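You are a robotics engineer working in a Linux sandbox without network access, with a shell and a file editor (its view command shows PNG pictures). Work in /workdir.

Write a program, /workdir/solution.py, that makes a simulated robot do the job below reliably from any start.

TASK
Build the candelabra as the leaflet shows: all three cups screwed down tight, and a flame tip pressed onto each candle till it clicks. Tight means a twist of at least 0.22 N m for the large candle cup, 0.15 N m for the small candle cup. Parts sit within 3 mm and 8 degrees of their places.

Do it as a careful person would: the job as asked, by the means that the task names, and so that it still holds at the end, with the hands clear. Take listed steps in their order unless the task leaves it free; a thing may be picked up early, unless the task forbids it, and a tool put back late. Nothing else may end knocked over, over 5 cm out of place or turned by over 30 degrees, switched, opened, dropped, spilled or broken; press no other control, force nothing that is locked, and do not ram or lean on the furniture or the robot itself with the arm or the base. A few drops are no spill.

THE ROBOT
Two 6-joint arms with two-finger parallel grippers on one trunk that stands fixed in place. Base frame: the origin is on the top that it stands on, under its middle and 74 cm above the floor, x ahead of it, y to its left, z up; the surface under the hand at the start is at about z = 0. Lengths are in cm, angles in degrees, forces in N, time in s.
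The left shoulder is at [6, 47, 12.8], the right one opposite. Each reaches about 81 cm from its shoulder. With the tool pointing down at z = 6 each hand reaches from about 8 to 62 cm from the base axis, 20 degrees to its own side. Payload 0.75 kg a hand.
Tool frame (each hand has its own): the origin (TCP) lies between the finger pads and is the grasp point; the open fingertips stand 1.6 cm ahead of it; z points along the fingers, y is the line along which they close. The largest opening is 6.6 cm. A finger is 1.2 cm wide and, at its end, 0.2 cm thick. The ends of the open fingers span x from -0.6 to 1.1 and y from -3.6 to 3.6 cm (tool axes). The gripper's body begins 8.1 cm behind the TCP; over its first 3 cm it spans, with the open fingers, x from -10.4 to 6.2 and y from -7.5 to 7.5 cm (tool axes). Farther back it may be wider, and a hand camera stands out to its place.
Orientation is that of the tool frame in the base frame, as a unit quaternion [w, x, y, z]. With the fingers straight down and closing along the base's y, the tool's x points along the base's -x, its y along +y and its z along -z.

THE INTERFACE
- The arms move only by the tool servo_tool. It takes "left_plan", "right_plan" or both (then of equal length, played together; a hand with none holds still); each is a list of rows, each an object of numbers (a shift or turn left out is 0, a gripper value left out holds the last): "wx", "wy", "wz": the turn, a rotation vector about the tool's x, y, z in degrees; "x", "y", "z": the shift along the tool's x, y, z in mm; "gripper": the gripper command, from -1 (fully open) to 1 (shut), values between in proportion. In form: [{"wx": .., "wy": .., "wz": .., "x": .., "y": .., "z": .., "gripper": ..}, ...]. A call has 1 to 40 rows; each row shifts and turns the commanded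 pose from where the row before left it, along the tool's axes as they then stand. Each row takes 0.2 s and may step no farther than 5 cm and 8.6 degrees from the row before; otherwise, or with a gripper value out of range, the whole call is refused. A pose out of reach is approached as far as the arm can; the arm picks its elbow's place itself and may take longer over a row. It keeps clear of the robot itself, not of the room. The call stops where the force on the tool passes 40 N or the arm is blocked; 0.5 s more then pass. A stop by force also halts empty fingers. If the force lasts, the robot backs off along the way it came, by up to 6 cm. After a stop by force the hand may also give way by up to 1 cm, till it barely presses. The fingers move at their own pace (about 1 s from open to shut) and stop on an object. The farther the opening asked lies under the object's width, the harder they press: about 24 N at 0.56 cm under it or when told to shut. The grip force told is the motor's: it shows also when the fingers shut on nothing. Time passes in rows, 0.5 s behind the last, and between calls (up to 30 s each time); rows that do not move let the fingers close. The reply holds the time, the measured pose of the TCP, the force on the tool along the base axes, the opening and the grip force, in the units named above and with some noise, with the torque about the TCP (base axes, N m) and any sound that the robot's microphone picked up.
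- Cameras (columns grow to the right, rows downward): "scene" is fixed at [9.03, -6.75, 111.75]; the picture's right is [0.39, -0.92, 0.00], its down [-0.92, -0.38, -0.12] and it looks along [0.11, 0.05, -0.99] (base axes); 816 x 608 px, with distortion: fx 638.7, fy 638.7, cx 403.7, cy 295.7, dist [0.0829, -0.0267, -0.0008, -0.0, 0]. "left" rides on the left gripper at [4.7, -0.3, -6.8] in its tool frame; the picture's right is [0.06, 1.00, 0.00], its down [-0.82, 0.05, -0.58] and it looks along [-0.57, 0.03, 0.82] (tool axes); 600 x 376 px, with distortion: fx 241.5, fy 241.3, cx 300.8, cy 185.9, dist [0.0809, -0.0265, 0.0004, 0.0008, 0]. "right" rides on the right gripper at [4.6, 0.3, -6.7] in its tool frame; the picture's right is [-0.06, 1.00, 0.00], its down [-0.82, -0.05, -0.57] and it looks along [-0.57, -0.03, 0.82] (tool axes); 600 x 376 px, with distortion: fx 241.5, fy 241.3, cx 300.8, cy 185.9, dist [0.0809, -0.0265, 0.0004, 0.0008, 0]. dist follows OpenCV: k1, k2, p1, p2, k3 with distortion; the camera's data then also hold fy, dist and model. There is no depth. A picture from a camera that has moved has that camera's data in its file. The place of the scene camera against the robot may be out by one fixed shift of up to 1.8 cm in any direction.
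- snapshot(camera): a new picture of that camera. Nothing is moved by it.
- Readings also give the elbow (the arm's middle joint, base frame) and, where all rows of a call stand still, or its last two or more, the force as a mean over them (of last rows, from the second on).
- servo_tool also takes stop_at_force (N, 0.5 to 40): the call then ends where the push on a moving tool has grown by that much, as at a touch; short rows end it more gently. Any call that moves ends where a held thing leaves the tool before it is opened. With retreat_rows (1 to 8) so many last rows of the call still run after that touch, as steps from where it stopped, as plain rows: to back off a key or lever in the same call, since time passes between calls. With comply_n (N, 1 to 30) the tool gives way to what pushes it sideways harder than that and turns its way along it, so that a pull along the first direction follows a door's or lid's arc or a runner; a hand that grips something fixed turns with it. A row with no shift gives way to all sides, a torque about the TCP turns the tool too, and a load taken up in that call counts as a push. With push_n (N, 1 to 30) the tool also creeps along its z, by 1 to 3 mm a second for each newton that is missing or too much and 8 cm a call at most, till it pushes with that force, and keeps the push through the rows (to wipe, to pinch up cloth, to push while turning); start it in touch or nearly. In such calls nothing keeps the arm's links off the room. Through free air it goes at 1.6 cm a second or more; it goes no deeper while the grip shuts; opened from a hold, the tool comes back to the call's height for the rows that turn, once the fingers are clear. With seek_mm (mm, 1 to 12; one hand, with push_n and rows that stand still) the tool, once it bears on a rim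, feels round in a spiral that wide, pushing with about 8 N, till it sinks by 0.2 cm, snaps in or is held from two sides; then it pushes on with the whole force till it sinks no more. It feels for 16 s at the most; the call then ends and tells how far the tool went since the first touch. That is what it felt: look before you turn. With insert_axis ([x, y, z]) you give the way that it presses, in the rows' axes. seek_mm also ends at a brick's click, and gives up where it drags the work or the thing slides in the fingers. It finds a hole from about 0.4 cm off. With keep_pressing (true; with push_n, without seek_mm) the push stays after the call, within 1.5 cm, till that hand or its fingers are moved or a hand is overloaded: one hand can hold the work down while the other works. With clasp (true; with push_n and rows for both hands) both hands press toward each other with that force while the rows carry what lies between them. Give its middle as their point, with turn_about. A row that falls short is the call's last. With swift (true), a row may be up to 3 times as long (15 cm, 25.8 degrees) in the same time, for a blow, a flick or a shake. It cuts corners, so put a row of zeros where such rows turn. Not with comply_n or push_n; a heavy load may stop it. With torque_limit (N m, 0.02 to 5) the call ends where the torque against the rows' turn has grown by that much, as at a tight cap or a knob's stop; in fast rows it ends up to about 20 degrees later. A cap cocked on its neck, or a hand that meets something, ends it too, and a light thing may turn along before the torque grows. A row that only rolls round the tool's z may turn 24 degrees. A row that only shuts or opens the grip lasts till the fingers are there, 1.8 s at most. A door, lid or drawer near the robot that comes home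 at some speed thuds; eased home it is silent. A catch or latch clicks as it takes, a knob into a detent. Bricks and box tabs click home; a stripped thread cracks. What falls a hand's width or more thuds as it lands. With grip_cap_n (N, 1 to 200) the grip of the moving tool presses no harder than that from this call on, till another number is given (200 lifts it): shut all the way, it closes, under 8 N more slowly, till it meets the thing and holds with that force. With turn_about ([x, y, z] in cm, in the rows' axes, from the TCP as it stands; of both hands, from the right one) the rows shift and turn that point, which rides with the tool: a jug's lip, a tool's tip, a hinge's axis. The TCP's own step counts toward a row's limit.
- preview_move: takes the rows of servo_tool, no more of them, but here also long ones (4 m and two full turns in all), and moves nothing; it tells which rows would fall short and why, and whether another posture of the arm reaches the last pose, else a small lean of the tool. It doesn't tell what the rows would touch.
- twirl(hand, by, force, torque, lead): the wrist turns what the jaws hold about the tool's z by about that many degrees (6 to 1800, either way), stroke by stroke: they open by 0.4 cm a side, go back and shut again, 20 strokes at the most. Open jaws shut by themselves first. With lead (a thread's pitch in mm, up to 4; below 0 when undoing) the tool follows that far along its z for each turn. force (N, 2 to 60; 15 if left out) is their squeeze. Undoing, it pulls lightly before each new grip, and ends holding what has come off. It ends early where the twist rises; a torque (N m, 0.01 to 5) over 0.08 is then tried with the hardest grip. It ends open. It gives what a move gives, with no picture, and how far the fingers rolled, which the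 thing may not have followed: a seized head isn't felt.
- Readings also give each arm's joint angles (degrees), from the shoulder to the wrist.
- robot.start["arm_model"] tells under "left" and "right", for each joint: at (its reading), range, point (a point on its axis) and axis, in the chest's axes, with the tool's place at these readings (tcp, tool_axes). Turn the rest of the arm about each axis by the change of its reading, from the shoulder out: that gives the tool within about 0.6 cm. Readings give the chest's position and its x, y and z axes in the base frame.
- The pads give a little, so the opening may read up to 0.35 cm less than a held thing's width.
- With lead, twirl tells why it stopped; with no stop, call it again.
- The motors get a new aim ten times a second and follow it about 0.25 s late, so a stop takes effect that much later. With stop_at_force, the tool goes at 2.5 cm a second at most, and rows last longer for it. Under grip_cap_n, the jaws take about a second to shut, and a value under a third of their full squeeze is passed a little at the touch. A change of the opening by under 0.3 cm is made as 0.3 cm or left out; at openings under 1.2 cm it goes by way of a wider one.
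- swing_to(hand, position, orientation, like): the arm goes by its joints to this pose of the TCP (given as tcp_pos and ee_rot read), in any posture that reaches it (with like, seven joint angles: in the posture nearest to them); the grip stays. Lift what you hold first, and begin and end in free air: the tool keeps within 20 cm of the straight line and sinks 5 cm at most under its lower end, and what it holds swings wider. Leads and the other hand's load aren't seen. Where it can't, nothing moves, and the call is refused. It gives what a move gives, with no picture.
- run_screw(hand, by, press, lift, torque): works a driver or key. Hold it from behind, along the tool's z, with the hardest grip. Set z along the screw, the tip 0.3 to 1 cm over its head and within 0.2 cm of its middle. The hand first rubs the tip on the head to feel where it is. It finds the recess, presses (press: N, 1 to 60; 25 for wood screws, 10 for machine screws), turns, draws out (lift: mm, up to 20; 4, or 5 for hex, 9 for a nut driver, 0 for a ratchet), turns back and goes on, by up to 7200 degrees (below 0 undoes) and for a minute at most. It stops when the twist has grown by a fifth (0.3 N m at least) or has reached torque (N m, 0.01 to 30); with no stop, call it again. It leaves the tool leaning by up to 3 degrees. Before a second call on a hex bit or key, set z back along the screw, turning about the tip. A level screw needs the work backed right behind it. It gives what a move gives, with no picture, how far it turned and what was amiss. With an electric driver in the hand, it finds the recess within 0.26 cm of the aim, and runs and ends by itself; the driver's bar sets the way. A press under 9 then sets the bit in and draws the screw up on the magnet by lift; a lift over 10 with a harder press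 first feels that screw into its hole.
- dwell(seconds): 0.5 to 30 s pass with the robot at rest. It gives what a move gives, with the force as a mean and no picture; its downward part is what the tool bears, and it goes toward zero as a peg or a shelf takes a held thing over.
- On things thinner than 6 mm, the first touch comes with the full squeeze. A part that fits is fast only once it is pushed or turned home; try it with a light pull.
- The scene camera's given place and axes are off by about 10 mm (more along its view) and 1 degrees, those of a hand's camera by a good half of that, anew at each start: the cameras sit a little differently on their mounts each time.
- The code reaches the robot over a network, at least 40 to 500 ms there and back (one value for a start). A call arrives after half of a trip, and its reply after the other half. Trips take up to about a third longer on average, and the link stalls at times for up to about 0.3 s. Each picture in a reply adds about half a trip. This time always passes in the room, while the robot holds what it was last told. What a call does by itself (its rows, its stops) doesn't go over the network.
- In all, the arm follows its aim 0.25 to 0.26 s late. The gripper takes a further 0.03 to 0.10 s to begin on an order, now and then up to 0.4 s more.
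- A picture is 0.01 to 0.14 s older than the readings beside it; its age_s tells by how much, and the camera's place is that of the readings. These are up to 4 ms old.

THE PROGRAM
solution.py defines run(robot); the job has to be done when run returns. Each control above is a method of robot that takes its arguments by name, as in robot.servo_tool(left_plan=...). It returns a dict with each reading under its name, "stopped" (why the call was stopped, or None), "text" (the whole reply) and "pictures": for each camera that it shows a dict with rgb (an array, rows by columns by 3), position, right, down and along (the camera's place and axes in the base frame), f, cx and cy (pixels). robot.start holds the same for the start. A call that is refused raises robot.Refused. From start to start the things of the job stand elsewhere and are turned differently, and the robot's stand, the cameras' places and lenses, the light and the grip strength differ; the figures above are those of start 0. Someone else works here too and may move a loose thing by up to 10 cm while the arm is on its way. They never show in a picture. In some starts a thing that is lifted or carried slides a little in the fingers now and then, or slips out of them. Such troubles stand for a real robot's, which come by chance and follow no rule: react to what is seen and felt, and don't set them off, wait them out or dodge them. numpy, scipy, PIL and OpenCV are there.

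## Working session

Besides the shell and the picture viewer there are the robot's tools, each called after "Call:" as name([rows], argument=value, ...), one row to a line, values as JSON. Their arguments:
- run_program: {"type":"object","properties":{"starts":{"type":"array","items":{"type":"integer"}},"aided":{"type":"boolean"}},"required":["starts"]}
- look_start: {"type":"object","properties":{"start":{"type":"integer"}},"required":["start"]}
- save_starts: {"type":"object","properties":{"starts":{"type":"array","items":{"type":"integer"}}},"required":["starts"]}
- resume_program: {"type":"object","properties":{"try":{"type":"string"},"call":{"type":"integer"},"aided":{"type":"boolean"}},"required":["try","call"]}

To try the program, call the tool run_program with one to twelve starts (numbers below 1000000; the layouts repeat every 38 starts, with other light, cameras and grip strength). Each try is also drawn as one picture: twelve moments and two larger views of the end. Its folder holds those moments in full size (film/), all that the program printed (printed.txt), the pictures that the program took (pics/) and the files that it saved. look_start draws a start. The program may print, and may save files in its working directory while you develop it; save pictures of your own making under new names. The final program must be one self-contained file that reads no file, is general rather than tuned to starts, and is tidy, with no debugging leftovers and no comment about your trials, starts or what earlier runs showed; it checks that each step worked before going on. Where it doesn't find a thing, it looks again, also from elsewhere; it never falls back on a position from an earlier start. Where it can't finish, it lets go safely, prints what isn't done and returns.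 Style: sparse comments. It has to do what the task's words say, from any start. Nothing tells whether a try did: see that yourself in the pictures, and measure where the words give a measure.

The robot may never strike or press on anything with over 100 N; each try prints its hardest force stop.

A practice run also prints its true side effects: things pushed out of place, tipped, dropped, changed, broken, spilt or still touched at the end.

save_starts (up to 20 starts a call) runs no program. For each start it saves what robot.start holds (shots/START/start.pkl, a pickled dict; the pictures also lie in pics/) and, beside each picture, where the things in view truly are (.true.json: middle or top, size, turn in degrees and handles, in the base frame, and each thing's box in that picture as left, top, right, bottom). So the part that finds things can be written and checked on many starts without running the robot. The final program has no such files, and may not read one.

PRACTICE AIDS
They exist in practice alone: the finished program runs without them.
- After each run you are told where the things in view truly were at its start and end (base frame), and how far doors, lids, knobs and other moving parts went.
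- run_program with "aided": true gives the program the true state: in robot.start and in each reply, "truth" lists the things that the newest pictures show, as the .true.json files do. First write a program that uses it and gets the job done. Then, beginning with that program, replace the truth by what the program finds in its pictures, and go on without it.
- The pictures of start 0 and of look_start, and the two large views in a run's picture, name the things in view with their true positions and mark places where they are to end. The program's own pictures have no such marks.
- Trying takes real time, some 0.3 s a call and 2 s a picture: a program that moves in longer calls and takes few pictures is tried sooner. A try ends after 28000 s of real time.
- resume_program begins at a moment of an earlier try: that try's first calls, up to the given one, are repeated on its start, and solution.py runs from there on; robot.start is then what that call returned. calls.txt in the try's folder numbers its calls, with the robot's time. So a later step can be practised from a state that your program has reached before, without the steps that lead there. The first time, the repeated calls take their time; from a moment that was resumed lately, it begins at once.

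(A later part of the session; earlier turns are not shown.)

```bash
cd /workdir; cat src/l_build.py
```

```text
# ---------------------------------------------------------------- building

# Per step: the kind, the index in the work of the part that carries it, its place there,
# how far over that place it meets its seat, and how far it may be left to slide by itself.
Step = collections.namedtuple('Step', 'kind host place lead fall', defaults=[0])
ROD, PITCH = 19.7, 0.125
STEPS = [Step(kind, 0, shift(z * Z), ROD - z, fall) for kind, z, fall in
         (('vase', 3, 5), ('bead', 7.8, 4), ('hub', 9.8, 3), ('upper column', 12.55, 0), ('large pan', 18.15, 0),
          ('large cup', 18.53, 0))]
STEPS += [Step('arm', 3, turn(Z * a) @ shift((SOCKET, 0, 0.3)), 2.45) for a in (0, 180)]
STEPS += [Step(kind, host, shift((STUD, 0, z)), 6.63 - z) for kind, z in (('small pan', 5.21), ('small cup', 5.59))
          for host in (7, 8)]
STEPS += [Step('candle', host, shift(1.62 * Z), 1.78, 0.3) for host in (11, 12, 6)]
STEPS += [Step('flame', host, shift(6.15 * Z), 0.57) for host in (13, 14, 15)]
BRACED = ('large cup', 'small pan', 'small cup', 'flame')
TORQUES = {'large cup': 0.22, 'small cup': 0.15}
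PLAY = {'arm': (0.04, 1, 1.5), 'candle': ((0.1, 0.1, 0.03), 1, 0)}


class Builder(Fetcher):
    def choose_site(self, foot):
        """Where the candelabra is to stand, its arms along x, so that both hands reach it and few parts are in the way."""
        options = []
        for x, y in [foot.pose[:2, 3], *corners(range(18, 29), [*range(-14, -5), *range(6, 15)])]:
            site = shift((x, y, 0)) @ turn(Z * -4 * np.sign(y))
            if cKDTree(self.fixed[:, :2]).query(footprint(site)[:, :2])[0].min() > 1:
                cost = len(self.in_the_way(site, foot)) + (abs(x - 23) / 3) ** 3 + (abs(abs(y) - 10) / 3.5) ** 3 + 0.5 * (y > 0)
                options.append((cost + min(self.haul(arm, foot.pose[:3, 3], site[:3, 3]) for arm in self.arms), site))
        return min(options, key=first)[1]

    def haul(self, arm, start, end):
        """The cost of having this arm carry the foot."""
        way, spans = norm((end - start)[:2]), (arm.span(start), arm.span(end))
        inward = spans[0] > arm.radius and spans[1] < spans[0] + 0.5
        return way and 0.5 + way / 30 + 9 * inward + max(0, max(spans) - 57) / 3

    def in_the_way(self, site, foot):
        tree = cKDTree(footprint(site)[:, :2])
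        return [part for part in self.loose() if part is not foot and part.cloud()[:, 2].min() < 1
                and tree.query(part.cloud()[:, :2])[0].min() < 1.8]

    def prepare(self):
        """Clears the site and stands the foot on it."""
        foot = self.stock('foot')[0]
        self.site = self.choose_site(foot)
        note('site', self.site[:3, 3], foot.pose[:3, 3], [p.kind for p in self.in_the_way(self.site, foot)])
        for part in sorted(self.in_the_way(self.site, foot), key=lambda p: -p.centre[2]):
            self.put_aside(part)
        if norm(foot.pose[:2, 3] - self.site[:2, 3]) > 1:
            self.set_down(self.fetch([foot], Seat(resting('foot', self.site[:3, 3]))))
        self.site = placed(self.site, foot.pose[:3, 3] * [1, 1, 0])
        foot.chain = [Var(level(self.site), (0.4, 0.4, 0.15), (0.5, 0.5, 2)), shift(-WAIST * Z)]
        self.work = [foot]

    def stock(self, kind):
        if not self.loose(kind):
            self.search(kind)
        if not self.loose(kind):
            raise Trouble(f'no {kind} is to be found')
        return self.loose(kind)

    def seat(self, step):
        place = self.work[step.host].pose @ step.place
        if step.kind == 'arm':
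            return Seat([place], step.lead + 1, styles=['arm'])
        if step.kind == 'hub':
            return Seat([place @ turn(Z * a) for a in (-5, 0, 5, 175, 180, 185)], step.lead + 2.5, step.fall, TILTS[:4])
        return Seat([place @ spin for spin in SPINS], step.lead + 2.5, step.fall, (0,) if step.kind in TORQUES else TILTS)

    def bring(self, step):
        """Fetches a part and starts it on its seat."""
        host = self.work[step.host]
        plan = self.fetch(self.stock(step.kind), self.seat(step))
        arm, place = plan.arm, inv(host.pose) @ plan.pose
        self.focus = plan.pose[:3, 3]
        (self.plug if step.kind == 'arm' else self.thread)(plan, host, place @ shift(step.lead * Z))
        arm.way_out = []
        self.work.append(arm.held)
        arm.held.mount(host, place, *PLAY.get(step.kind, (0.03, 0.4, 0)))
        return arm, plan.fall

    def brace(self, arm, load):
        """Holds the foot down with shut fingertips, away from the point where the other hand works."""
        foot, options = self.work[0].pose[:3, 3], []
        busy = np.vstack([pillar(*load[:2], 4, load[2], load[2] + 7), pillar(*load[:2], 10, load[2] + 7, load[2] + 18)])
        still = Space(arm, self.obstacles(self.work[0]), 0)
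        moving = Space(arm, np.vstack([busy, self.other(arm).cloud()]), 0)
        for spot in foot + ring(3.9, 1.72, 1.4):
            for aside, tilt, roll in itertools.product((-35, 0, 35), (25, 35, 45), range(0, 360, 45)):
                T = placed(pointing(bearing(foot - spot) + aside, tilt, roll), spot) @ shift(-1.6 * Z)
                cost = 0.04 * (spot - foot)[:2] @ (load - foot)[:2] + (tilt / 45) ** 2
                options += [(cost + strain(q) + 3 * (q[4] < 0), T, q) for q in arm.solutions(T)]
        best = np.inf, None, None
        for cost, T, q in sorted(options, key=first):
            if cost + 1.5 > best[0]:
                break
            above = shift(2.5 * Z) @ T
            room = min(still.gaps(T)[1], *still.gaps(above), still.forearm_gap(q), min(moving.gaps(above)) - 1,
                       moving.forearm_gap(q) - 2)
            if room > 1 and cost + 4.5 / min(room, 3) < best[0]:
                best = cost + 4.5 / min(room, 3), T, q
        _, T, q = best
        if T is None:
            raise Trouble(f'the {arm.name} hand finds no place to hold the foot down')
        arm.grip(0)
        self.go(arm, arm.posture(shift(2.5 * Z) @ T, q))
        arm.way_out = [shift(2.5 * Z) @ T]
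        arm.creep(T, -Z, (1.7, 1, 0.5, 0.2, 0), 1.6 * Z)
        arm.press(-Z, 10, 15, keep_pressing=True)
        note('braced', arm, best[0], T, q)

    def sight_seat(self, arm, host, mouth):
        """Measures the held part against its seat from two sides. Returns the level direction of view."""
        self.check_hold(arm)
        point, sights = (host.pose @ mouth)[:3, 3], []
        for T in self.viewpoints(arm, shift(2.5 * Z) @ host.pose @ mouth @ inv(arm.hold), point):
            arm.slide(T)
            sights.append(self.look(arm))
        self.check_hold(arm, sights[-1])
        self.gauge(arm, sights, point)
        return unit(sum(point - sight.pose[:3, 3] for sight in sights) * [1, 1, 0])

    def thread(self, plan, host, mouth):
        """Starts a round part on its rod, or in its cup; a flame goes right home."""
        arm, flame = plan.arm, plan.arm.held.kind == 'flame'
        self.go(arm, arm.posture(shift(2.5 * Z) @ host.pose @ mouth @ inv(arm.hold), plan.put))
        if arm.held.kind in BRACED:
            self.brace(self.other(arm), (host.pose @ mouth)[:3, 3])
        for nudge in (0, 0.2, -0.2, 0):
            target = shift(nudge * self.sight_seat(arm, host, mouth)) @ host.pose @ mouth
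            goal, way, point = target @ inv(arm.hold), -target[:3, 2], arm.hold[:3, 3]
            sway = arm.sway(goal, way, point)
            arm.slide(shift(-2.5 * way) @ placed(turn(2.5 * sway) @ target, target[:3, 3]) @ inv(arm.hold))
            arm.way_out = [arm.pose]
            depth = -arm.creep(goal, way, np.r_[2.15, 1.8, 1.5, np.arange(1.2, -0.81, -0.25)], point, 0.3, 0.4, sway)
            note('entered', arm, depth)
            if depth < (0.5 if flame else 0.3) and not self.link.clicks:
                note('reply', arm.press(way, 5, seek_mm=4))
                depth = -arm.error(goal, point)[0] @ way
                note('entered', arm, depth)
            if self.snap(arm, depth) if flame else depth >= 0.3:
                return
            self.back_out(arm)
        raise Trouble(f'the {arm.held.kind} does not go on')

    def snap(self, arm, depth):
        """Presses a flame that has started on its wick, harder and harder. True once it has clicked."""
        for force in (8, 14, 20, 26):
            if depth > 0.25 and not self.link.clicks:
                note('reply', arm.press(-Z, force, 6))
                note('entered', arm, force)
        return self.link.clicks > 0

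    def plug(self, plan, hub, mouth):
        """Starts a candle arm's peg in its socket: in from the side, under the pan, with the other hand watching."""
        arm, watcher = plan.arm, self.other(plan.arm)

        def tool(out, up):
            return hub.pose @ mouth @ shift((out, 0, up)) @ inv(arm.hold)

        def watch(unlike):
            patch = np.vstack([corners((-0.4, 0.4), (-0.4, 0.4), (0.1, 1, 2.5)), ring(2.6, 0.1, 2) - SOCKET * X])
            swept = [apply(tool(0, up) @ inv(arm.pose), arm.cloud()) for up in (0.8, -2.4)]
            self.go(watcher, self.vantage(watcher, apply(hub.pose @ mouth, patch), swept, unlike))

        def measure(*earlier):
            sights = [self.look(arm), self.look(watcher), *earlier]
            self.check_hold(arm, sights[0])
            self.gauge(arm, sights, (hub.pose @ mouth)[:3, 3])
            return twist(inv(hub.pose @ mouth) @ arm.pose @ arm.hold)

        self.go(arm, arm.posture(tool(3.5, 1.1), plan.put))
        watcher.grip(WIDEST)
        watch(apply(hub.pose @ mouth, 9 * X))
        measure()
        arm.way_out = [tool(0.3, 0.9), tool(3.5, 1.1)]
        arm.slide(tool(1.5, 1.1), pace=0.7)
        for count in range(4):
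            arm.slide(tool(0.1, 1.1), 0.15, 0.5)
            earlier = [self.look(watcher)] if count else []
            if earlier:
                watch(earlier[0].pose[:3, 3])
            note('peg', measure(*earlier))
            point = arm.hold[:3, 3]
            arm.creep(tool(0, 0), -Z, (0.7, 0.6, 0.5, 0.4, 0.3, 0.15, 0, -0.2, -0.4, -0.6), point, 0.1, 0.3)
            for _ in range(3):
                peg = measure()
                note('peg', peg)
                note('entered', arm, -peg[2])
                if peg[2] < -0.3 and norm(peg[:2]) < 0.25 and norm(peg[3:5]) < 4:
                    return
                if norm(peg[:2]) > 0.4 or norm(peg[3:]) > 6:
                    break
                point = arm.hold[:3, 3]
                arm.feel(tool(0, 0), point)
                arm.creep(tool(0, 0), -Z, arm.error(tool(0, 0), point)[0] @ -Z - np.array([0.15, 0.3, 0.5]), point, 9, 0.1)
            arm.creep(shift(0.9 * Z) @ arm.pose, Z, (0.7, 0.5, 0.25, 0, 0), point)
        raise Trouble('the peg does not go into its socket')

    def back_out(self, arm):
        while arm.way_out:
            arm.slide(arm.way_out.pop(0), pace=0.7)

    def take_again(self, step, part):
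        """Grips a part that is on its seat but not yet home."""
        seat = Seat([part.pose], 0, 0, self.seat(step).tilts, styles=[part.kind])
        plan = cheapest(self.choosers(part), part.pose, seat)
        if plan is None:
            raise Trouble(f'neither hand can take the {part.kind} where it sits')
        self.take(plan, part)
        if step.kind in BRACED:
            self.brace(self.other(plan.arm), part.pose[:3, 3])
        return plan.arm, step.fall and 1

    def height(self, arm, step):
        """How far the held part is over its place."""
        return (inv(self.work[step.host].pose @ step.place) @ arm.pose @ arm.hold)[2, 3]

    def slide_home(self, arm, step, fall):
        place = self.work[step.host].pose @ step.place
        place = placed(aligned(arm.pose @ arm.hold, place[:3, 2]), place[:3, 3]) if step.kind != 'arm' else place
        for lean in (1, 1.5, 2, 2, 2.5, 2.5):
            if self.height(arm, step) < fall + 0.2:
                return
            heights = np.r_[np.arange(self.height(arm, step) - 0.6, fall + 0.5, -0.6), fall + 0.25, fall + 0.05]
            if self.lower(arm, place, heights, 99, 0.6 if step.host else 1.0, 0.3) > fall + 0.2:
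                note('stuck', self.height(arm, step), arm.link.readings[arm.name + '_force'])
                arm.rock(apply(arm.hold, Z), lean)
            note('down', self.height(arm, step))

    def regrip(self, arm, axis):
        """Lets go of the cup, turns the wrist back, and grips again on the cup's axis."""
        arm.grip(gape(arm.held.kind, 1.4))
        arm.roll(-150 - arm.joints[5], 20)
        goal = placed(aligned(arm.pose, -Z), axis)
        for _ in range(5):
            gap, angle = arm.error(goal, Z)
            if norm(gap[:2]) < 0.08 and abs(gap[2]) < 0.2:
                break
            arm.push(0.7 * gap, 0.4 * angle)
        note('regrip', 10 * gap, angle)
        arm.grip(0)
        if not arm.holds(arm.held):
            raise Trouble(f'the fingers missed the {arm.held.kind}')

    def tighten(self, arm, needed):
        """Turns on by little steps. True once the wrist's torque is well over what is needed, or stays over it."""
        torques = [0]
        while len(torques) < 30 and arm.joints[5] < 168:
            arm.roll(2, 3)
            torques.append(arm.torque)
            note('fine', arm, needed)
            if min(torques[-2:]) > needed + 0.14 or sum(torque > needed + 0.06 for torque in torques) >= 12:
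                arm.roll(-2, 3)
                return True
        return False

    def screw(self, arm, step):
        """Turns the held cup down, stroke by stroke, until it takes its torque beyond the wrist's own friction."""
        idle, turned = [], 0
        for _ in range(10):
            start = arm.joints[5]
            if start < 120 and arm.roll(150 - start, 12 if turned < 950 else 6, 0.25, torque_limit=0.1):
                idle.append(arm.torque)
            elif start < 120 and self.tighten(arm, TORQUES[step.kind] + np.median(idle or [0.15])):
                arm.held.fast = True
                return
            turned += arm.joints[5] - start
            note('stroke', turned, idle)
            height = GRIPS[step.kind].point[2] + 0.8 + max(0, 0.45 - turned * PITCH / 360)
            self.regrip(arm, apply(self.work[step.host].pose @ step.place, height * Z))
        raise Trouble(f'the {step.kind} does not get tight')

    def inspect(self, arm, step, part, unlike=None):
        """How far over its place a part shows, or None if it does not show there."""
        link = part.chain[-1]
        link.T = link.prior = nominal = placed(link.prior, step.place[:3, 3])
        patch = apply(part.pose, CLOUDS[part.kind].clip(None, [99, 99, 2.5 + 4 * (part.kind == 'arm')])[::7])
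        if self.space(arm).room(arm.joints) > 2:
            arm.grip(WIDEST)
        self.go(arm, self.vantage(arm, part.centre + 1.3 * (patch - part.centre), unlike=unlike))
        arm.grip(WIDEST)
        sight, best = self.look(arm), (0, nominal)
        with spreads([link], np.array([1, 1, 10, 2, 2, 1])):
            for height in np.arange(0, step.lead, 0.5):
                link.T = link.prior = nominal @ shift(height * Z)
                best = max(best, (self.gauge(arm, [sight], part.centre, part).get(part, 0), link.T), key=first)
                if best[0] > 0.55:
                    break
        score, link.T = best
        link.prior, error = nominal, twist(inv(nominal) @ link.T)
        note('confirm', part, score, error)
        return error[2] if score > 0.4 else None

    def is_home(self, arm, step, part):
        """Looks whether a part sits in its place, and looks again from another side if it seems not to."""
        if step.kind in ('hub', *TORQUES):
            self.overlook(arm)
        heights = []
        for count in range(2):
            height = self.inspect(arm, step, part, arm.last_sight.pose[:3, 3] if count else None)
            if height is not None and height < 0.22:
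                return part.fast or step.kind not in TORQUES
            if height is not None:
                heights.append(part.chain[-1].T)
        if not heights:
            self.work.remove(part)
            self.parts.remove(part)
            raise Trouble(f'the {part.kind} is not on its seat')
        part.chain[-1].T = part.chain[-1].prior = heights[-1]
        return False

    def fit(self, number):
        """Does one step of the leaflet, or what is left of it."""
        step, arm = STEPS[number - 1], self.arms[int(self.site[1, 3] < 0)]
        self.link.clicks = 0
        if len(self.work) == number:
            arm, fall = self.bring(step)
        elif step.kind == 'flame' or self.is_home(arm, step, self.work[number]):
            return
        else:
            arm, fall = self.take_again(step, self.work[number])
        if step.kind in TORQUES:
            self.screw(arm, step)
        elif step.kind != 'flame':
            self.slide_home(arm, step, fall)
        self.release(arm)
        self.back_out(self.other(arm))
        self.rest(self.other(arm))
        if step.kind != 'flame' and not self.is_home(arm, step, self.work[number]):
            raise Trouble(f'the {step.kind} sits too high')

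    def let_go(self):
        """Empties the hands without dropping anything, and draws them back."""
        for arm in sorted(self.arms, key=lambda arm: not arm.held):
            arm.forget_aim()
            if arm.held in self.work:
                self.release(arm)
            elif arm.held and arm.opening < max(0.3, GRIPS[arm.held.style].width - 0.9):
                self.parts.remove(arm.held)
                arm.held = None
            elif not arm.held and arm.way_out and arm.opening > 0.3:
                arm.grip(min(arm.opening + 1.5, WIDEST))
            self.back_out(arm)
        for arm in self.arms:
            if arm.held:
                self.rest(self.other(arm))
                self.put_aside(arm.held, arm)

    def attempt(self, action, *arguments):
        for count in range(10):
            try:
                if count:
                    self.let_go()
                    self.search()
                return action(*arguments)
            except Trouble as trouble:
                print(f'Trouble: {trouble}.')
                note('trouble', self, trouble)
        raise Trouble('it went wrong too often')


def run(robot):
    builder, done = Builder(robot), 0
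    try:
        builder.survey()
        note('checkpoint', builder, 'survey')
        builder.attempt(builder.prepare)
        for number in range(1, len(STEPS) + 1):
            note('checkpoint', builder, 'step')
            builder.attempt(builder.fit, number)
            done = number
    except Trouble as trouble:
        print(f'Giving up: {trouble}. Not fitted: {", ".join(step.kind for step in STEPS[done:])}.')
        with contextlib.suppress(Trouble):
            builder.let_go()
    for arm in builder.arms:
        with contextlib.suppress(Trouble):
            builder.rest(arm)
    if done == len(STEPS):
        print('The candelabra is built.')
```

```bash
cd /workdir; cat src/h_bench.py; cat dev/whole.py; cat dev/make.py; cat dev/ed.py; cat dev/lg.sh; cat dev/flames.py
```

```text
# ---------------------------------------------------------------- the bench: what is where

# Where the left hand looks from: x, y, z, heading, tilt. The right hand mirrors it.
SURVEY = [(33, 29, 26, 105, 0), (28, 30, 26, 90, 0), (39, 34, 22, 45, 30), (44, 21, 28, 0, 0), (22, 20, 26, -45, 40),
          (30, 24, 26, -75, 0), (33, 11, 26, -90, 0), (38, 20, 26, -105, 35), (33, 42, 22, -135, 0),
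          (42, 54, 22, -120, 0), (28, 21, 26, 165, 15)]
REST = (27, 45, 24, -30, 0)


def pillar(x, y, radius, low, high):
    return np.vstack([ring(radius, z, 1.5) for z in np.arange(low, high, 1.5)]) + [x, y, 0]


STAND = np.vstack([pillar(0, 0, 4.8, 0.5, 12), pillar(0, 0, 3, 12, 65)]
                  + [pillar(6, y, radius, 1, high) for y in (47, -47) for radius, high in ((11, 2), (7.5, 22))])
UNSEEN = np.vstack([corners(range(8, 48, 2), range(-22, 22, 2), [20]), corners(range(53, 70, 2), range(-40, 40, 2), [10, 18, 26])])


def station(arm, x, y, z, heading, tilt):
    return max(arm.solutions(placed(pointing(heading * arm.side, tilt), (x, y * arm.side, z))), key=lambda q: q[4])


KIT = ['vase', 'bead', 'hub', 'upper column', 'large pan', 'large cup'] + ['arm', 'small pan', 'small cup'] * 2 \
    + ['candle', 'flame'] * 3
GRID_SHAPE = 80, 134
GRID = corners(*map(range, GRID_SHAPE), [0]) - [6, 70, 0]


def find_foot(sights, extra=()):
    large = [spot for sight in sights for spot in brass_spots(sight) if spot.area > 55 and spot.place[0] < 52]
    spots = max(grouped(large, 9), key=len, default=[])
    if len(spots) < 2:
        return None
    foot = Part('foot', shift(np.median([spot.place for spot in spots], 0) * [1, 1, 0]))
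    plate = Body(SHAPES['foot'][:1], foot.chain)
    Fit([spot.sight.showing([plate]) for spot in spots] + list(extra), (35, 30, 25, 20, 15, 10, 8, 6, 4))
    return foot


def align(arms, sights):
    """Sets the joints' offsets roughly, so that the brass spots of all sights fall on each other."""
    spots = [spot for sight in sights for spot in brass_spots(sight) if not spot.clipped and spot.area < 35]
    joints = [pair for arm in arms for pair in zip(arm.offsets, AXES)]

    def places(angles):
        for (offset, axis), angle in zip(joints, angles):
            offset.T = turn(axis * angle)
        return np.array([spot.sight.on_plane(spot.middle, 2)[:2] for spot in spots])

    def cost(angles, blur):
        P = start + np.tensordot(angles, slopes, 1)
        width = scatter[:, None] + scatter + blur ** 2
        density = apart * np.exp(-((P[:, None] - P) ** 2).sum(2) / (2 * width)) / width
        return angles @ angles / 8 - np.log(0.02 + density.sum(1)).sum()

    angles = np.zeros(len(joints))
    start = places(angles)
    slopes = np.array([places(step) - start for step in np.eye(len(joints))])
    scatter = np.array([0.5 * (spot.steep ** -2 - 1) + (spot.far / 100) ** 2 for spot in spots])
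    apart = np.array([[a.sight is not b.sight for b in spots] for a in spots])
    for blur in (2.5, 1.5, 0.8, 0.3):
        angles = optimize.minimize(cost, angles, (blur,), tol=0.05).x
    places(angles)


def clutter(sights, parts):
    """How high anything but the parts may stand on each cell of the grid."""
    votes = np.zeros((2, 2, len(GRID)))
    for sight in sights:
        bright, red, blue = tints(sight)
        bare = (blue > -0.2) & (blue < 0.09) & (abs(red) < 0.15) & (bright > -0.6)
        rack = (bright < -0.3) & (bright > -1.8) & (red > 0) & (blue > -0.3) & (blue < 0.45)
        blocked = taken_up(sight, parts)
        for tally, mask, height in zip(votes, (bare, rack), (0, RACK)):
            rays = GRID + Z * height - sight.pose[:3, 3]
            pixels = sight.project(GRID + Z * height)
            seen = np.flatnonzero(sight.inside(pixels) & (unit(rays) @ sight.pose[:3, 2] > 0.4) & (unit(rays)[:, 2] < -0.4))
            column, row = pixels[seen].round().astype(int).T
            tally[0, seen] += mask[row, column] & ~blocked[row, column]
            tally[1, seen] += ~blocked[row, column]
    (bare, looks), (rack, rack_looks) = votes.reshape(2, 2, *GRID_SHAPE)
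    rack = ndimage.binary_opening(rack > 0.6 * rack_looks, np.ones((2, 2)))
    rack = ndimage.binary_closing(rack, np.ones((7, 7)))
    beneath = (cKDTree(np.vstack([p.cloud()[:, :2] for p in parts])).query(GRID[:, :2])[0] < 2).reshape(GRID_SHAPE)
    unknown = (bare <= 0.3 * looks) & ~rack & ~beneath
    bulk = ndimage.binary_closing(ndimage.binary_opening(unknown, np.ones((3, 3))), np.ones((3, 3)))
    slope = np.where((GRID[:, 0] > 46) & (abs(GRID[:, 1]) < 45), 2.5, 0.8)
    return np.maximum(slope * ndimage.distance_transform_edt(bulk).ravel(), RACK * (rack | unknown).ravel())


class Bench:
    """The two arms among the parts."""

    def __init__(self, robot):
        self.link = Link(robot)
        self.arms = [Arm(self.link, 'left', 1), Arm(self.link, 'right', -1)]
        self.parts, self.work, self.fixed = [], [], np.vstack([STAND, UNSEEN])
        self.site, self.focus, self.failed = np.eye(4), np.zeros(3), []

    def other(self, arm):
        return self.arms[arm is self.arms[0]]

    def standing(self, *skip):
        return [part for part in self.parts if part not in skip and all(part is not arm.held for arm in self.arms)]

    def loose(self, kind=None):
        return [part for part in self.standing(*self.work) if kind in (None, part.kind)]

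    def near(self, point, within, *skip):
        return [part for part in self.standing(*skip) if norm(part.cloud() - point, axis=1).min() < within]

    def obstacles(self, *skip):
        return np.vstack([self.fixed] + [part.cloud() for part in self.standing(*skip)])

    def space(self, arm, *avoid):
        return Space(arm, np.vstack([self.obstacles(), self.other(arm).cloud(), *avoid]), load=arm.load())

    def go(self, arm, q):
        space = self.space(arm)
        if not any(all(arm.travel(stop) for stop in space.route(q)) for _ in range(3)):
            raise Trouble(f'the {arm.name} arm does not follow its way')

    def rest(self, arm):
        q, other = station(arm, *REST), self.other(arm)
        if abs(arm.joints - q).max() > 5:
            try:
                self.go(arm, q)
            except Blocked:
                self.go(other, station(other, *REST))
                self.go(arm, q)

    def look(self, arm):
        sight = arm.look()
        sight.bodies += self.other(arm).bodies()[:2]
        return sight

    def missing(self):
        return list((collections.Counter(KIT + ['foot']) - collections.Counter(p.kind for p in self.parts)).elements())

    def revise(self, sights, fallen):
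        """Drops the loose parts that are not where they were, and looks for the missing ones."""
        for part in self.loose():
            views = best_views(sights, part.centre)
            if views and norm(views[0].pose[:3, 3] - part.centre) < 42:
                part.lay(part.pose, False)
                score = settle(part, views, CLOSE[2:], self.near(part.centre, 10, part))
                note('review', part.kind, score, part.centre)
                if score < 0.4:
                    self.parts.remove(part)
        if 'foot' in self.missing():
            self.parts += filter(None, [find_foot(sights)])
        with spreads([sight.hand[-1] for sight in sights], 2.5):
            found = identify(sights, self.missing(), self.parts, fallen)
        self.parts += found
        for part in self.loose():
            part.ground()
        note('found', [(p.kind, p.centre, between(p.pose[:3, 2], Z)) for p in found], self.missing(), sights, self.parts)

    def tour(self, higher):
        sights = []
        self.rest(self.arms[1])
        for arm in self.arms:
            for view in SURVEY:
                self.go(arm, station(arm, *np.add(view, [0, 0, 1.5 * higher, 0, 0])))
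                sights.append(self.look(arm))
            self.rest(arm)
        return sights

    def calibrate(self, sights, strict):
        """Finds the foot and the parts, and with them how the arms and cameras truly stand."""
        grips, links = [], self.arms[0].calibration() + self.arms[1].calibration()
        for var in links:
            var.T = var.prior
        for arm in self.arms:
            own = [sight for sight in sights if sight.arm is arm]
            arm.table = table_colour(own)
            grips.append(finger_sight(arm, own))
            if Fit(grips[-1:], (60, 50, 40, 30, 20, 15, 10, 8, 6, 5, 4, 3, 2, 2)).score() < 0.5:
                raise Trouble(f'the {arm.name} camera does not show its fingers')
        align(self.arms, sights)
        self.parts = list(filter(None, [find_foot(sights, grips)]))
        if not self.parts:
            raise Trouble('the foot is not to be seen')
        for reaches in ((8, 6, 5, 4, 3, 2), (8, 6, 5, 4, 3, 2), (6, 5, 4, 3, 2, 1.5)):
            fit = bundle(sights, self.parts, grips, reaches)
            note('bundle', fit)
            with spreads(links, 0):
                self.revise(sights, False)
        shares = [hits / most for _, body, hits, most in fit.hits if body.shapes is SHAPES['foot'] and most > 50]
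        if strict and min(shares, default=0) < 0.35:
            raise Trouble('the foot is not in the same place in all sights')
        if len(self.missing()) > 3:
            raise Trouble('too many parts are not to be seen')
        for var in links:
            var.spread = np.zeros(6)
        for arm in self.arms:
            arm.adopt_calibration()

    def survey(self):
        for arm in self.arms:
            arm.travel(arm.joints - [0, 9, 0, 0, 0, 0])
        for count in range(3):
            try:
                sights = self.tour(count)
                self.calibrate(sights, count < 2)
                break
            except Trouble as trouble:
                print(f'Trouble: {trouble}.')
        else:
            raise Trouble('the bench could not be made out')
        heights = clutter(sights, self.parts)
        tops = (GRID + Z * heights[:, None])[heights > 0]
        racks = tops[(tops[:, 2] == RACK) & (abs(tops[:, 0] - 32) < 18) & (abs(tops[:, 1]) < 45)]
        self.fixed = np.vstack([STAND, tops] + [racks + step for step in (X / 2, Y / 2, (X + Y) / 2)])
import sys; sys.path.insert(0,'/workdir/dev')
import harness
def run(robot):
    harness.STATE.update(creep=('arm','flame','candle'),dump=('found','gauge_small pan','gauge_flame')); harness.deadline(5400)
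    try: harness.run(robot)
    except (Exception,harness.Timeout): harness.dbg(harness.traceback.format_exc()); print('crashed')
import glob,re,ast,sys
out=[]
for f in sorted(glob.glob('/workdir/src/[a-z]_*.py')):
    lines=[]
    for l in open(f).read().rstrip('\n').split('\n'):
        m=re.match(r"(\s*)note\('(reply|peg)', (arm\.press\(.*\)|measure\(.*\))\)$",l)
        if m: lines.append(m[1]+m[3])
        elif not re.match(r'\s*note\(',l): lines.append(l)
    out.append('\n'.join(lines))
s='\n\n\n'.join(out)+'\n'
assert 'note(' not in s
ast.parse(s)
open(sys.argv[1] if len(sys.argv)>1 else '/workdir/solution.py','w').write(s); print(len(s.split('\n')),'lines', max(map(len,s.split('\n'))))
def sub(f,a,b,n=1):
    import glob
    f=glob.glob(f'/workdir/src/{f}_*.py')[0] if len(f)==1 else f
    s=open(f).read(); assert a in s,(f,a); open(f,'w').write(s.replace(a,b,n))
def cut(f,a,b,new):
    import glob
    f=glob.glob(f'/workdir/src/{f}_*.py')[0] if len(f)==1 else f
    s=open(f).read(); i=s.index(a); j=s.index(b,i+1) if b else len(s); open(f,'w').write(s[:i]+new+s[j:])
#!/bin/bash
# lg.sh RUN from to [width]
awk -F'[# ]' -v a=$2 -v b=$3 '$2>=a && $2<=b' /workdir/runs/$1/debug.txt | sed -E 's/array//g; s/np.float64//g; s/ +/ /g; s/\[ /[/g; s/ \]/]/g; s/[()]//g; s/servo_tool stopped in //; s/; the commanded pose is now the measured one//' | cut -c1-${4:-220}
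import sys,re,glob
for run in sys.argv[1:]:
  for d in sorted(glob.glob(f'/workdir/runs/{run}*')):
    L=open(d+'/debug.txt').read().replace('array','').replace('np.float64','').split('\n')
    on=False; out=[]
    for i,l in enumerate(L):
        l=re.sub(r'\s+',' ',l).replace('(','').replace(')','')
        if 'CHECKPOINT 15' in l: on=True
        if not on: continue
        if ' PLAN ' in l: m=re.search(r'(left|right).*tilt ([\d.]+)',l); out.append(f'\n  {l.split()[0]} {m[1]} tilt {m[2]}')
        elif 'gauge' in l and 'held' in l: out.append('doubt'+l.split('doubt')[1])
        elif ' entered ' in l: m=re.search(r'entered (\S+) (\[\]|\[\[.*?\])',l); out.append(f'E{m[1]}{m[2][1:].split(",")[-1] if len(m[2])>2 else ""}')
        elif 'SOUND' in l: out.append(l.split('heard')[1].strip().upper())
        elif 'first touch' in l: out.append('seek'+l.split('touch')[1][2:-1])
        elif 'CONFIRM' in l: out.append('CONF '+l.split('flame')[1][:150].split('[[')[0]+l.split('[[')[1][:20] if '[[' in l else l)
        elif 'TROUBLE' in l and 'missed' not in l: out.append(l.split('|')[0])
    print(d.split('/')[-1],' '.join(out))
```

```bash
cd /workdir; cat src/g_find.py; cat src/c_parts.py
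```

```text
# ---------------------------------------------------------------- finding the parts

CLOSE = (14, 11, 8, 6, 4, 3, 2, 1.5, 1.5)
RACK = 2.1
# A candle arm lies on one of its sides, or stands propped on its peg and its bend.
LYING = [turn(-4 * Y) @ turn(90 * X), turn(-4 * Y) @ turn(-90 * X), turn(28.5 * Y)]
RACKED = {'large pan': 2.03, 'small pan': 2.03, 'flame': 2.2}
COMPASS = ring(1, 0, np.pi / 8)[:, :2]
# Per kind: points that show dark, and plain ones to compare them with.
MARKS = {'hub': (corners((-SOCKET, SOCKET), [0], [2.8]), corners([0], (-SOCKET, SOCKET), [2.8])),
         'candle': (corners([0], [0], [6.55]), ring(0.7, 5.9, 0.6))}
CENTRES = {kind: (cloud.min(0) + cloud.max(0)) / 2 for kind, cloud in CLOUDS.items()}
SKINS = {kind: thinned(np.vstack([apply(T, shape.cloud) for shape, T in shapes if shape.tone == BRASS]), 0.6)
         for kind, shapes in SHAPES.items() if kind not in ('foot', 'candle')}


class Part:
    def __init__(self, kind, pose):
        self.kind, self.style, self.fast = kind, kind, False
        self.lay(pose, False)

    def lay(self, pose, steady=True):
        """The part lies loose. If it is known how it rests, it can only shift and spin."""
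        middle = CENTRES[self.kind]
        low = apply(pose, CLOUDS[self.kind])[:, 2].min()
        upright = abs(pose[2, 2]) > 0.9999 and self.kind != 'arm'
        rise, lean = (0.03 if low < 0.01 or self.kind in RACKED else 0.15, 0.2) if upright else (0.06, 1) if steady else (0.4, 20)
        spin = 20 * (self.kind == 'hub' or not upright)
        self.chain = [Var(shift(apply(pose, middle)), (1.5, 1.5, rise), (lean, lean, spin)), placed(pose, 0), shift(-middle)]

    def mount(self, host, offset, play, lean, spin):
        self.chain = host.chain + [Var(offset, play, (lean, lean, spin))]

    def ground(self):
        """Sets a part that is nearly on the table, or on its rack, right down on it."""
        pose, (attitudes, slack) = self.pose, (LYING, 12) if self.kind == 'arm' else ([np.eye(4), turn(180 * X)], 4.5)
        for frame in (shift(CENTRES[self.kind]) @ inv(T) for T in attitudes):
            if between((pose @ frame)[:3, 2], Z) < slack:
                pose = aligned(pose @ frame, Z) @ inv(frame)
        low = apply(pose, CLOUDS[self.kind])[:, 2].min()
        floor = 0 if low < 0.6 else RACKED.get(self.kind, low) if abs(low - RACK) < 0.5 else low
        self.lay(shift((floor - low) * Z) @ pose, False)

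    @property
    def pose(self):
        return resolve(self.chain)[0]

    @property
    def centre(self):
        return apply(self.pose, CENTRES[self.kind])

    def cloud(self):
        return apply(self.pose, CLOUDS[self.kind])

    def body(self, margin=None):
        return Body(SHAPES[self.kind], self.chain, margin)


class Spot:
    """A patch of a picture that may be a part."""

    def __init__(self, sight, pixels, height, clipped):
        self.sight, self.pixels, self.clipped = sight, pixels, clipped
        self.middle = (pixels.min(0) + pixels.max(0)) / 2
        self.place = sight.on_plane(self.middle, height)
        ray = self.place - sight.pose[:3, 3]
        self.far, self.steep = norm(ray), -unit(ray)[2]
        self.scale = ray @ sight.pose[:3, 2] / sight.focal[0]
        self.area = len(pixels) * self.scale ** 3 * sight.focal[0] / self.far
        self.worth = self.steep / self.far * (0.3 if clipped else 1) * min(self.area, 6) ** 0.5

    def usable(self):
        return self.steep > 0.45 and self.far < 55 and -6 < self.place[0] < 70 and -66 < self.place[1] < 56


def table_colour(sights):
    samples, grid = [], corners(range(6, 50, 2), range(-50, 42, 2), [0])
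    for sight in sights:
        seen = grid[sight.sees(grid)]
        samples += list(sample(sight.smooth, sight.project(seen)[None])[0]) if len(seen) else []
    return np.median(np.log(np.array(samples) + 4), 0)


def tints(sight):
    """How much brighter, redder and bluer than the table each pixel is."""
    red, green, blue = np.moveaxis(np.log(sight.smooth + 4) - sight.arm.table, 2, 0)
    return green, red - green, blue - green


def covered(sight, bodies, grow):
    mask, camera = np.zeros(sight.rgb.shape[:2], np.uint8), sight.pose
    for body in bodies:
        T = body.pose
        for shape, offset in body.shapes:
            points = apply(T @ offset, shape.cloud)
            points = points[unit(points - camera[:3, 3]) @ camera[:3, 2] > 0.3]
            if len(points) > 2:
                cv2.fillConvexPoly(mask, cv2.convexHull(sight.project(points, camera).round().astype(np.int32)), 1)
    return cv2.dilate(mask, np.ones((2 * grow + 1,) * 2, np.uint8)) > 0


def taken_up(sight, known, grow=2):
    """The pixels that the robot or a known part fills."""
    return covered(sight, [body for body in sight.bodies if body.margin is not None] + [part.body() for part in known], grow)


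def patches(mask, bridge=1):
    labels = ndimage.label(cv2.dilate(mask.astype(np.uint8), np.ones((bridge, bridge))), np.ones((3, 3)))[0] * mask
    return [np.argwhere(labels[box] == k + 1)[:, ::-1] + [box[1].start, box[0].start]
            for k, box in enumerate(ndimage.find_objects(labels))]


def brass_mask(sight):
    bright, red, blue = tints(sight)
    yellow = (bright > -1.5) & (red < 0.12 - 0.45 * blue)
    glint = (bright - cv2.morphologyEx(bright, cv2.MORPH_OPEN, np.ones((17, 17))) > 0.15) & (bright > 0.1)
    fringe = (yellow & (blue < -0.16) & (bright > -0.2)) | (glint & (red < -0.06))
    mask = ndimage.binary_dilation(yellow & (blue < -0.27), iterations=6, mask=fringe)
    return ndimage.binary_fill_holes(cv2.morphologyEx(mask.astype(np.uint8), cv2.MORPH_CLOSE, np.ones((3, 3))))


def brass_votes(sight, known):
    """1 on brass, -1 on other things and 0 on what is known or in the way."""
    blocked = taken_up(sight, known)
    blocked[[0, -1]] = blocked[:, [0, -1]] = True
    return np.where(blocked, 0, 2.0 * ndimage.binary_dilation(brass_mask(sight)) - 1).astype(np.float32)


def brass_spots(sight, known=()):
    blocked = taken_up(sight, known)
    mask = brass_mask(sight) & ~blocked
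    blocked[[0, -1]] = blocked[:, [0, -1]] = True
    sight.astray = ndimage.distance_transform_edt(~(mask | blocked)).astype(np.float32)
    beside = ndimage.binary_dilation(blocked)
    spots = [Spot(sight, P, 2.0, beside[P[:, 1], P[:, 0]].any()) for P in patches(mask, 3) if len(P) > 25]
    return [spot for spot in spots if spot.usable() and 0.9 < spot.area < 160]


def wick_spots(sight, known=()):
    """Small black dots on ivory, as the pin on a candle's top."""
    bright, _, blue = tints(sight)
    around = cv2.morphologyEx(bright, cv2.MORPH_CLOSE, np.ones((15, 15)))
    blocked = taken_up(sight, known, 1)
    spots = []
    for P in patches((around - bright > 0.45) & ~blocked):
        if 3 < len(P) < 250:
            spot = Spot(sight, P, 6.5, False)
            if spot.usable() and 0.12 < spot.area < 0.7 and (around - bright)[P[:, 1], P[:, 0]].max() > 0.8:
                rim = sight.project(ring(0.75, -0.4, 0.3) + spot.place)[None]
                if np.percentile(sample(blue, rim), 30) > -0.02 and np.percentile(sample(bright, rim), 20) > -0.45:
                    spots.append(spot)
    return spots


def pale_spots(sight, known):
    """Pale strips, as the upper side of a lying candle, each with its heading."""
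    bright, red, blue = tints(sight)
    spots = []
    for P in patches(ndimage.binary_opening((blue - red > 0.17) & (bright > -0.6) & ~taken_up(sight, known))):
        if len(P) > 25 and (spot := Spot(sight, P, 1.5, False)).usable() and 3 < spot.area < 22:
            points = sight.on_plane(P, 1.5)
            axes = np.linalg.eigh(np.cov(points.T))[1]
            _, width, length = np.ptp(points @ axes, axis=0)
            spot.heading = bearing(axes[:, 2])
            spots += [spot] * bool(4.5 < length < 9 and width < 3.5)
    return spots


def grouped(spots, radius):
    """Spots from different sights that lie on one thing, the best first."""
    groups = []
    for spot in sorted(spots, key=lambda s: -s.worth):
        home = next((g for g in groups if norm(g[0].place - spot.place) < radius), None)
        if home is None:
            groups.append([spot])
        elif all(other.sight is not spot.sight for other in home):
            home.append(spot)
    return groups


def attitudes(kind, fallen):
    if kind == 'arm':
        return [turn(Z * a) @ turn(Y * pitch) @ turn(X * roll) for a in range(0, 360, 30)
                for pitch in (-30, 0, 30) for roll in range(0, 360, 45)]
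    return [turn(Z * a) @ turn(X * lean) for a in range(0, 360, 20) for lean in (20, 90, 160)] if fallen else [np.eye(4)]


def mismatch(kind, poses, spots):
    """How far, in cm, a part at each pose is off the brass, and the spots are off the part."""
    points = np.einsum('nij,mj->nmi', poses[:, :3, :3], SKINS[kind]) + poses[:, None, :3, 3]
    misses = []
    for spot in spots:
        pixels = spot.sight.project(points)
        slip = (spot.middle - (pixels.min(1) + pixels.max(1)) / 2).clip(-2.5, 2.5) * (not spot.clipped)
        pixels += slip[:, None]
        short = ((spot.pixels @ COMPASS.T).max(0) - (pixels @ COMPASS.T).max(1)) * spot.scale
        astray = sample(spot.sight.astray, pixels).mean(1) * spot.scale
        extent = abs(short.clip(0 if spot.clipped else -0.7, 0.7)).mean(1)
        misses.append(np.minimum(extent * (0.4 if kind == 'arm' else 1) + 3 * astray, 0.9) + 0.3 * astray
                      + 0.1 * norm(slip, axis=1) * spot.scale)
    return np.mean(misses, 0)


def guesses(kind, spots, fallen):
    """The poses of a part that best match the spots, each after its mismatch."""
    poses = np.array(attitudes(kind, fallen) * 2)
    points = np.einsum('nij,mj->nmi', poses[:, :3, :3], SKINS[kind])
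    middle = (points.min(1) + points.max(1)) / 2
    floor = np.repeat([0, 1.0 if kind == 'arm' else RACK], len(poses) // 2)
    height = floor + middle[:, 2] - points[..., 2].min(1)
    eye, ray = spots[0].sight.pose[:3, 3], spots[0].sight.rays(spots[0].middle)
    poses[:, :3, 3] = eye + ray * ((height - eye[2]) / ray[2])[:, None] - middle
    dice, free = np.random.default_rng(0), kind == 'arm' or fallen
    poses = poses[mismatch(kind, poses, spots).argsort()[:24 if free else 3]]
    for spread in (0.8, 0.7, 0.6, 0.5, 0.4, 0.3, 0.25, 0.2, 0.15) if free else (0.4, 0.2):
        jitter = dice.normal(size=(23, 6)) * spread * [1, 1, free, 17 * free, 17 * free, 17 * free]
        nudges = np.array([np.eye(4)] + [motion(v) for v in jitter])
        pivots = np.array([shift(apply(T, CENTRES[kind])) for T in poses])[:, None]
        tries = pivots @ nudges @ np.linalg.inv(pivots) @ poses[:, None]
        misses = mismatch(kind, tries.reshape(-1, 4, 4), spots).reshape(len(poses), -1)
        poses = tries[np.arange(len(poses)), misses.argmin(1)]
    return list(zip(misses.min(1), poses))


def settle(part, sights, reaches=(7, 5, 4, 3, 2, 1.5, 1.5), others=()):
    """Fits one part in some sights and tells how well it matches."""
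    if not sights:
        return 0
    body = part.body()
    views = [sight.showing([body] + [other.body(0) for other in others]) for sight in sights]
    if part.kind == 'hub':
        part.chain[-1] = part.chain[-1] @ turn(Z * socket_bearing(part.pose, sights))
    score = Fit(views, reaches).score()
    if part.kind not in MARKS:
        return score
    shown = marked(part.kind, part.pose, views)
    if shown is None and not marked(part.kind, flipped(part.kind, part.pose), views):
        return score
    return score * (1.1 if shown else 0.3)


def facing(kind, pose, sights):
    mark = apply(pose, MARKS[kind][0][0])
    return [sight for sight in sights if unit(sight.pose[:3, 3] - mark) @ pose[:3, 2] > 0.35 * (kind == 'hub')]


def marked(kind, pose, sights):
    """Whether a part's dark marks show where this pose has them; None if no sight can tell."""
    if kind == 'hub':
        pose = pose @ turn(Z * socket_bearing(pose, sights))
    marks, plain = (apply(pose, points) for points in MARKS[kind])
    contrasts = []
    for sight in facing(kind, pose, sights):
        if sight.sees(marks).all():
            light, dark = (np.log(sample(sight.smooth, sight.project(P)[None])[..., 1] + 4) for P in (plain, marks))
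            contrasts.append(np.median(light) - dark.mean())
    return max(contrasts) > (0.4 if kind == 'hub' else 0.2) if contrasts else None


def socket_bearing(pose, sights):
    angles = np.array(sorted(range(-88, 90, 4), key=abs))
    holes = np.array([apply(pose @ turn(Z * a), corners((-SOCKET, SOCKET), (-0.2, 0.2), [2.75])) for a in angles])
    light = [np.log(sample(s.smooth, s.project(holes)) + 4).sum((1, 2)) for s in facing('hub', pose, sights)]
    return angles[np.sum(light, 0).argmin()]


def flipped(kind, T):
    return T @ shift(CENTRES[kind]) @ turn(X * 180) @ shift(-CENTRES[kind])


def hunches(sights, kinds, known, fallen):
    """Rough poses of parts that could be the unexplained things in the sights, each after its mismatch and kind."""
    if 'candle' in kinds:
        for group in grouped([spot for sight in sights for spot in wick_spots(sight, known)], 1.5):
            yield 0, 'candle', shift(group[0].place * [1, 1, 0])
        for spot, *_ in grouped([spot for sight in sights for spot in pale_spots(sight, known)] if fallen else [], 2):
            for lean in (90, -90):
                yield 0, 'candle', shift(spot.place - 0.5 * Z) @ turn(Z * spot.heading) @ turn(Y * lean) @ shift(-3.1 * Z)
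    kinds = sorted(set(kinds) & set(SKINS))
    for group in grouped([spot for sight in sights for spot in brass_spots(sight, known)] if kinds else [], 3.2):
        options = []
        for kind in kinds:
            poses = sorted(guesses(kind, group[:4], False), key=first)[:3]
            if fallen and kind != 'arm':
                poses += sorted(guesses(kind, group[:4], True), key=first)[:2]
                poses += [(miss, flipped(kind, T)) for miss, T in poses if kind != 'bead']
            options.append([(miss, kind, T) for miss, T in poses])
        yield from itertools.chain(*sorted(options, key=lambda poses: min(map(first, poses)))[:5])


def candidates(sights, kinds, known, fallen):
    """The hunches as fitted parts, each after its score."""
    found, slack = [], [(sight.hand[-1], sight.hand[-1].T) for sight in sights]
    for miss, kind, T in hunches(sights, kinds, known, fallen):
        if miss < 0.8:
            part = Part(kind, T)
            score = settle(part, best_views(sights, part.centre)) - 0.25 * miss - 0.04 * (kind != 'arm' and T[2, 2] < 1)
            found += [(score, part)] * bool(-0.6 < part.cloud()[:, 2].min() < RACK + 0.8)
            for var, before in slack:
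                var.T = before
    return found


def identify(sights, wanted, known, fallen):
    """Finds as many of the kinds wanted as the sights show, taking them off the list."""
    parts = []
    for _ in range(2):
        count = len(parts)
        for score, part in sorted(candidates(sights, wanted, known + parts, fallen) if wanted else [], key=first)[::-1]:
            if score > 0.5 and part.kind in wanted and all(norm(part.centre - p.centre) > 2.2 for p in known + parts):
                wanted.remove(part.kind)
                parts.append(part)
        if len(parts) == count:
            break
    return parts


def best_views(sights, point, count=4):
    views = [s for s in sights if s.sees(point + corners((-1, 1), (-1, 1), [0])).all()]
    return sorted(views, key=lambda s: norm(s.pose[:3, 3] - point))[:count]


def finger_sight(arm, sights):
    """The open fingers against a background blended from many sights."""
    view = copy.copy(sights[0])
    view.smooth = np.percentile([sight.smooth for sight in sights], 70, axis=0).astype(np.float32)
    view.chain = [arm.mount]
    view.bodies = [Body(fingers(WIDEST, FINGERS[:1]), []), Body(fingers(WIDEST, FINGERS[1:]), [], 0.05)]
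    return view


def bundle(sights, parts, extra, reaches):
    views = []
    for sight in sights:
        near = [part.body() for part in parts if norm(part.centre - sight.pose[:3, 3]) < 55]
        views.append(sight.showing(near))
    return Fit(views + extra, reaches)
# ---------------------------------------------------------------- the parts
# Each stands upright on its origin. A candle arm's origin is the end of its peg, and it reaches along x.

BORE, SOCKET, STUD = 0.43, 1.76, 6.36


def bored(*profile):
    return [(BORE, 0), *profile, (BORE, profile[-1][1])]


def turned(*lathes):
    return [(lathe, np.eye(4)) for lathe in lathes]


def pan(radius, bore):
    return turned(Lathe([(bore, 0), (1.05, 0), (radius, 0.43), (radius, 1.05), (radius - 0.16, 1.04),
                         (radius - 0.26, 0.56), (1.05, 0.34), (bore, 0.34)]))


def cup(radius, bore):
    return turned(Lathe([(bore, 0), (0.79, 0), (0.79, 0.68), (radius, 1.2), (radius, 3.05), (radius + 0.15, 3.32),
                         (radius + 0.15, 3.4), (1.13, 3.4), (1.13, 1.62), (0, 1.62), (0, 1), (bore, 1)]))


SHAPES = {
    'foot': turned(Lathe([(0, 0), (6, 0), (6, 0.6), (5.5, 0.92), (4.75, 1.2), (4.75, 1.42), (1.7, 2.5), (1.7, 3), (0, 3)]),
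                   Lathe([(0, 3), (0.39, 3), (0.39, 19.6), (0.3, 19.7), (0, 19.7)], STEEL)),
    'vase': turned(Lathe(bored((1.6, 0), (1.6, 0.4), (0.95, 0.8), (1.72, 1.8), (1.88, 2.5), (1.73, 3.1), (0.92, 4.25),
                               (1.3, 4.5), (1.3, 4.8)))),
    'bead': turned(Lathe(bored((0.9, 0), (1.45, 0.42), (1.6, 1), (1.45, 1.58), (0.9, 2)))),
    'hub': turned(Lathe(bored((2.5, 0), (2.7, 0.2), (2.7, 2.55), (2.5, 2.75))))
    + [(Hull(corners((-0.41, 0.41), (-0.41, 0.41), (2.74, 2.755)), DARK), shift(X * x)) for x in (SOCKET, -SOCKET)],
    'upper column': turned(Lathe(bored((1.1, 0), (1.1, 0.4), (0.75, 0.8), (1.04, 2), (1.05, 3.6), (0.76, 5),
                                       (1.1, 5.3), (1.1, 5.6)))),
    'large pan': pan(2.9, 0.44),
    'arm': turned(Hull(corners((-0.4, 0.4), (-0.4, 0.4), (0, 2.95))),
                  Tube([(0, 0, 2.95), (0.17, 0, 3.5), (0.53, 0, 3.8), (1.32, 0, 4.05), (3.42, 0, 2.99), (4.69, 0, 2.91),
                        (5.89, 0, 3.27), (STUD, 0, 3.9)], 0.38))
    + [(Lathe([(0, 3.79), (0.46, 3.79), (0.9, 4.2), (0.9, 5.18), (0, 5.18)]), shift(X * STUD)),
       (Lathe([(0, 5.18), (0.29, 5.18), (0.29, 6.63), (0, 6.63)], STEEL), shift(X * STUD))],
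    'small pan': pan(2.3, 0.35),
    'large cup': cup(1.65, 0.4),
    'small cup': cup(1.35, 0.3),
    'candle': turned(Lathe([(0, 0), (1, 0), (1, 6.15), (0, 6.15)], IVORY),
                     Lathe([(0, 6.15), (0.29, 6.15), (0.29, 6.72), (0, 6.72)], DARK)),
    'flame': turned(Lathe([(0, 0), (0.7, 0), (0.7, 1), (0.76, 1.42), (0.47, 2.25), (0.12, 3), (0, 3)])),
}


CLOUDS = {kind: np.vstack([apply(T, shape.cloud) for shape, T in shapes]) for kind, shapes in SHAPES.items()}

# The gripper in tool axes. A finger's y counts from the side of the opening.
FINGER_END = [(0.85, 0, 1.6), (-0.2, 0, 1.6)] + [(x, y, -2.5) for x in (1.68, -1.63) for y in (0.39, 1.75)]
FINGER_ROOT = FINGER_END[2:] + [(x, y, z) for x, z in ((2.9, -4), (2.9, -6.5), (-2.6, -5), (-2.4, -7))
                                for y in (0.45, 2.6)]
FINGERS = [[(Hull(np.array(points) * [1, side, 1], DARK), side) for side in (1, -1)]
           for points in (FINGER_END, FINGER_ROOT)]
BOXES = np.array([[(-2.4, 2.4), (-7.5, 7.5), (-9.4, -6.9)], [(-10.4, -2), (-2.4, 2.4), (-13.6, -8.3)],
                  [(2, 6.3), (-1.2, 1.2), (-9.5, -6)], [(-3.2, 3.2), (-3.5, 3.5), (-23, -9)]])
HOUSING = turned(*(Hull(corners(*box), DARK) for box in BOXES))
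FOREARM = np.array([[(-3.5, 3.5), (-4, 4), (-4, 32)]])
WIDEST = 6.6


def fingers(opening, pieces=FINGERS):
    return [(hull, shift(Y * side * opening / 2)) for piece in pieces for hull, side in piece]
```

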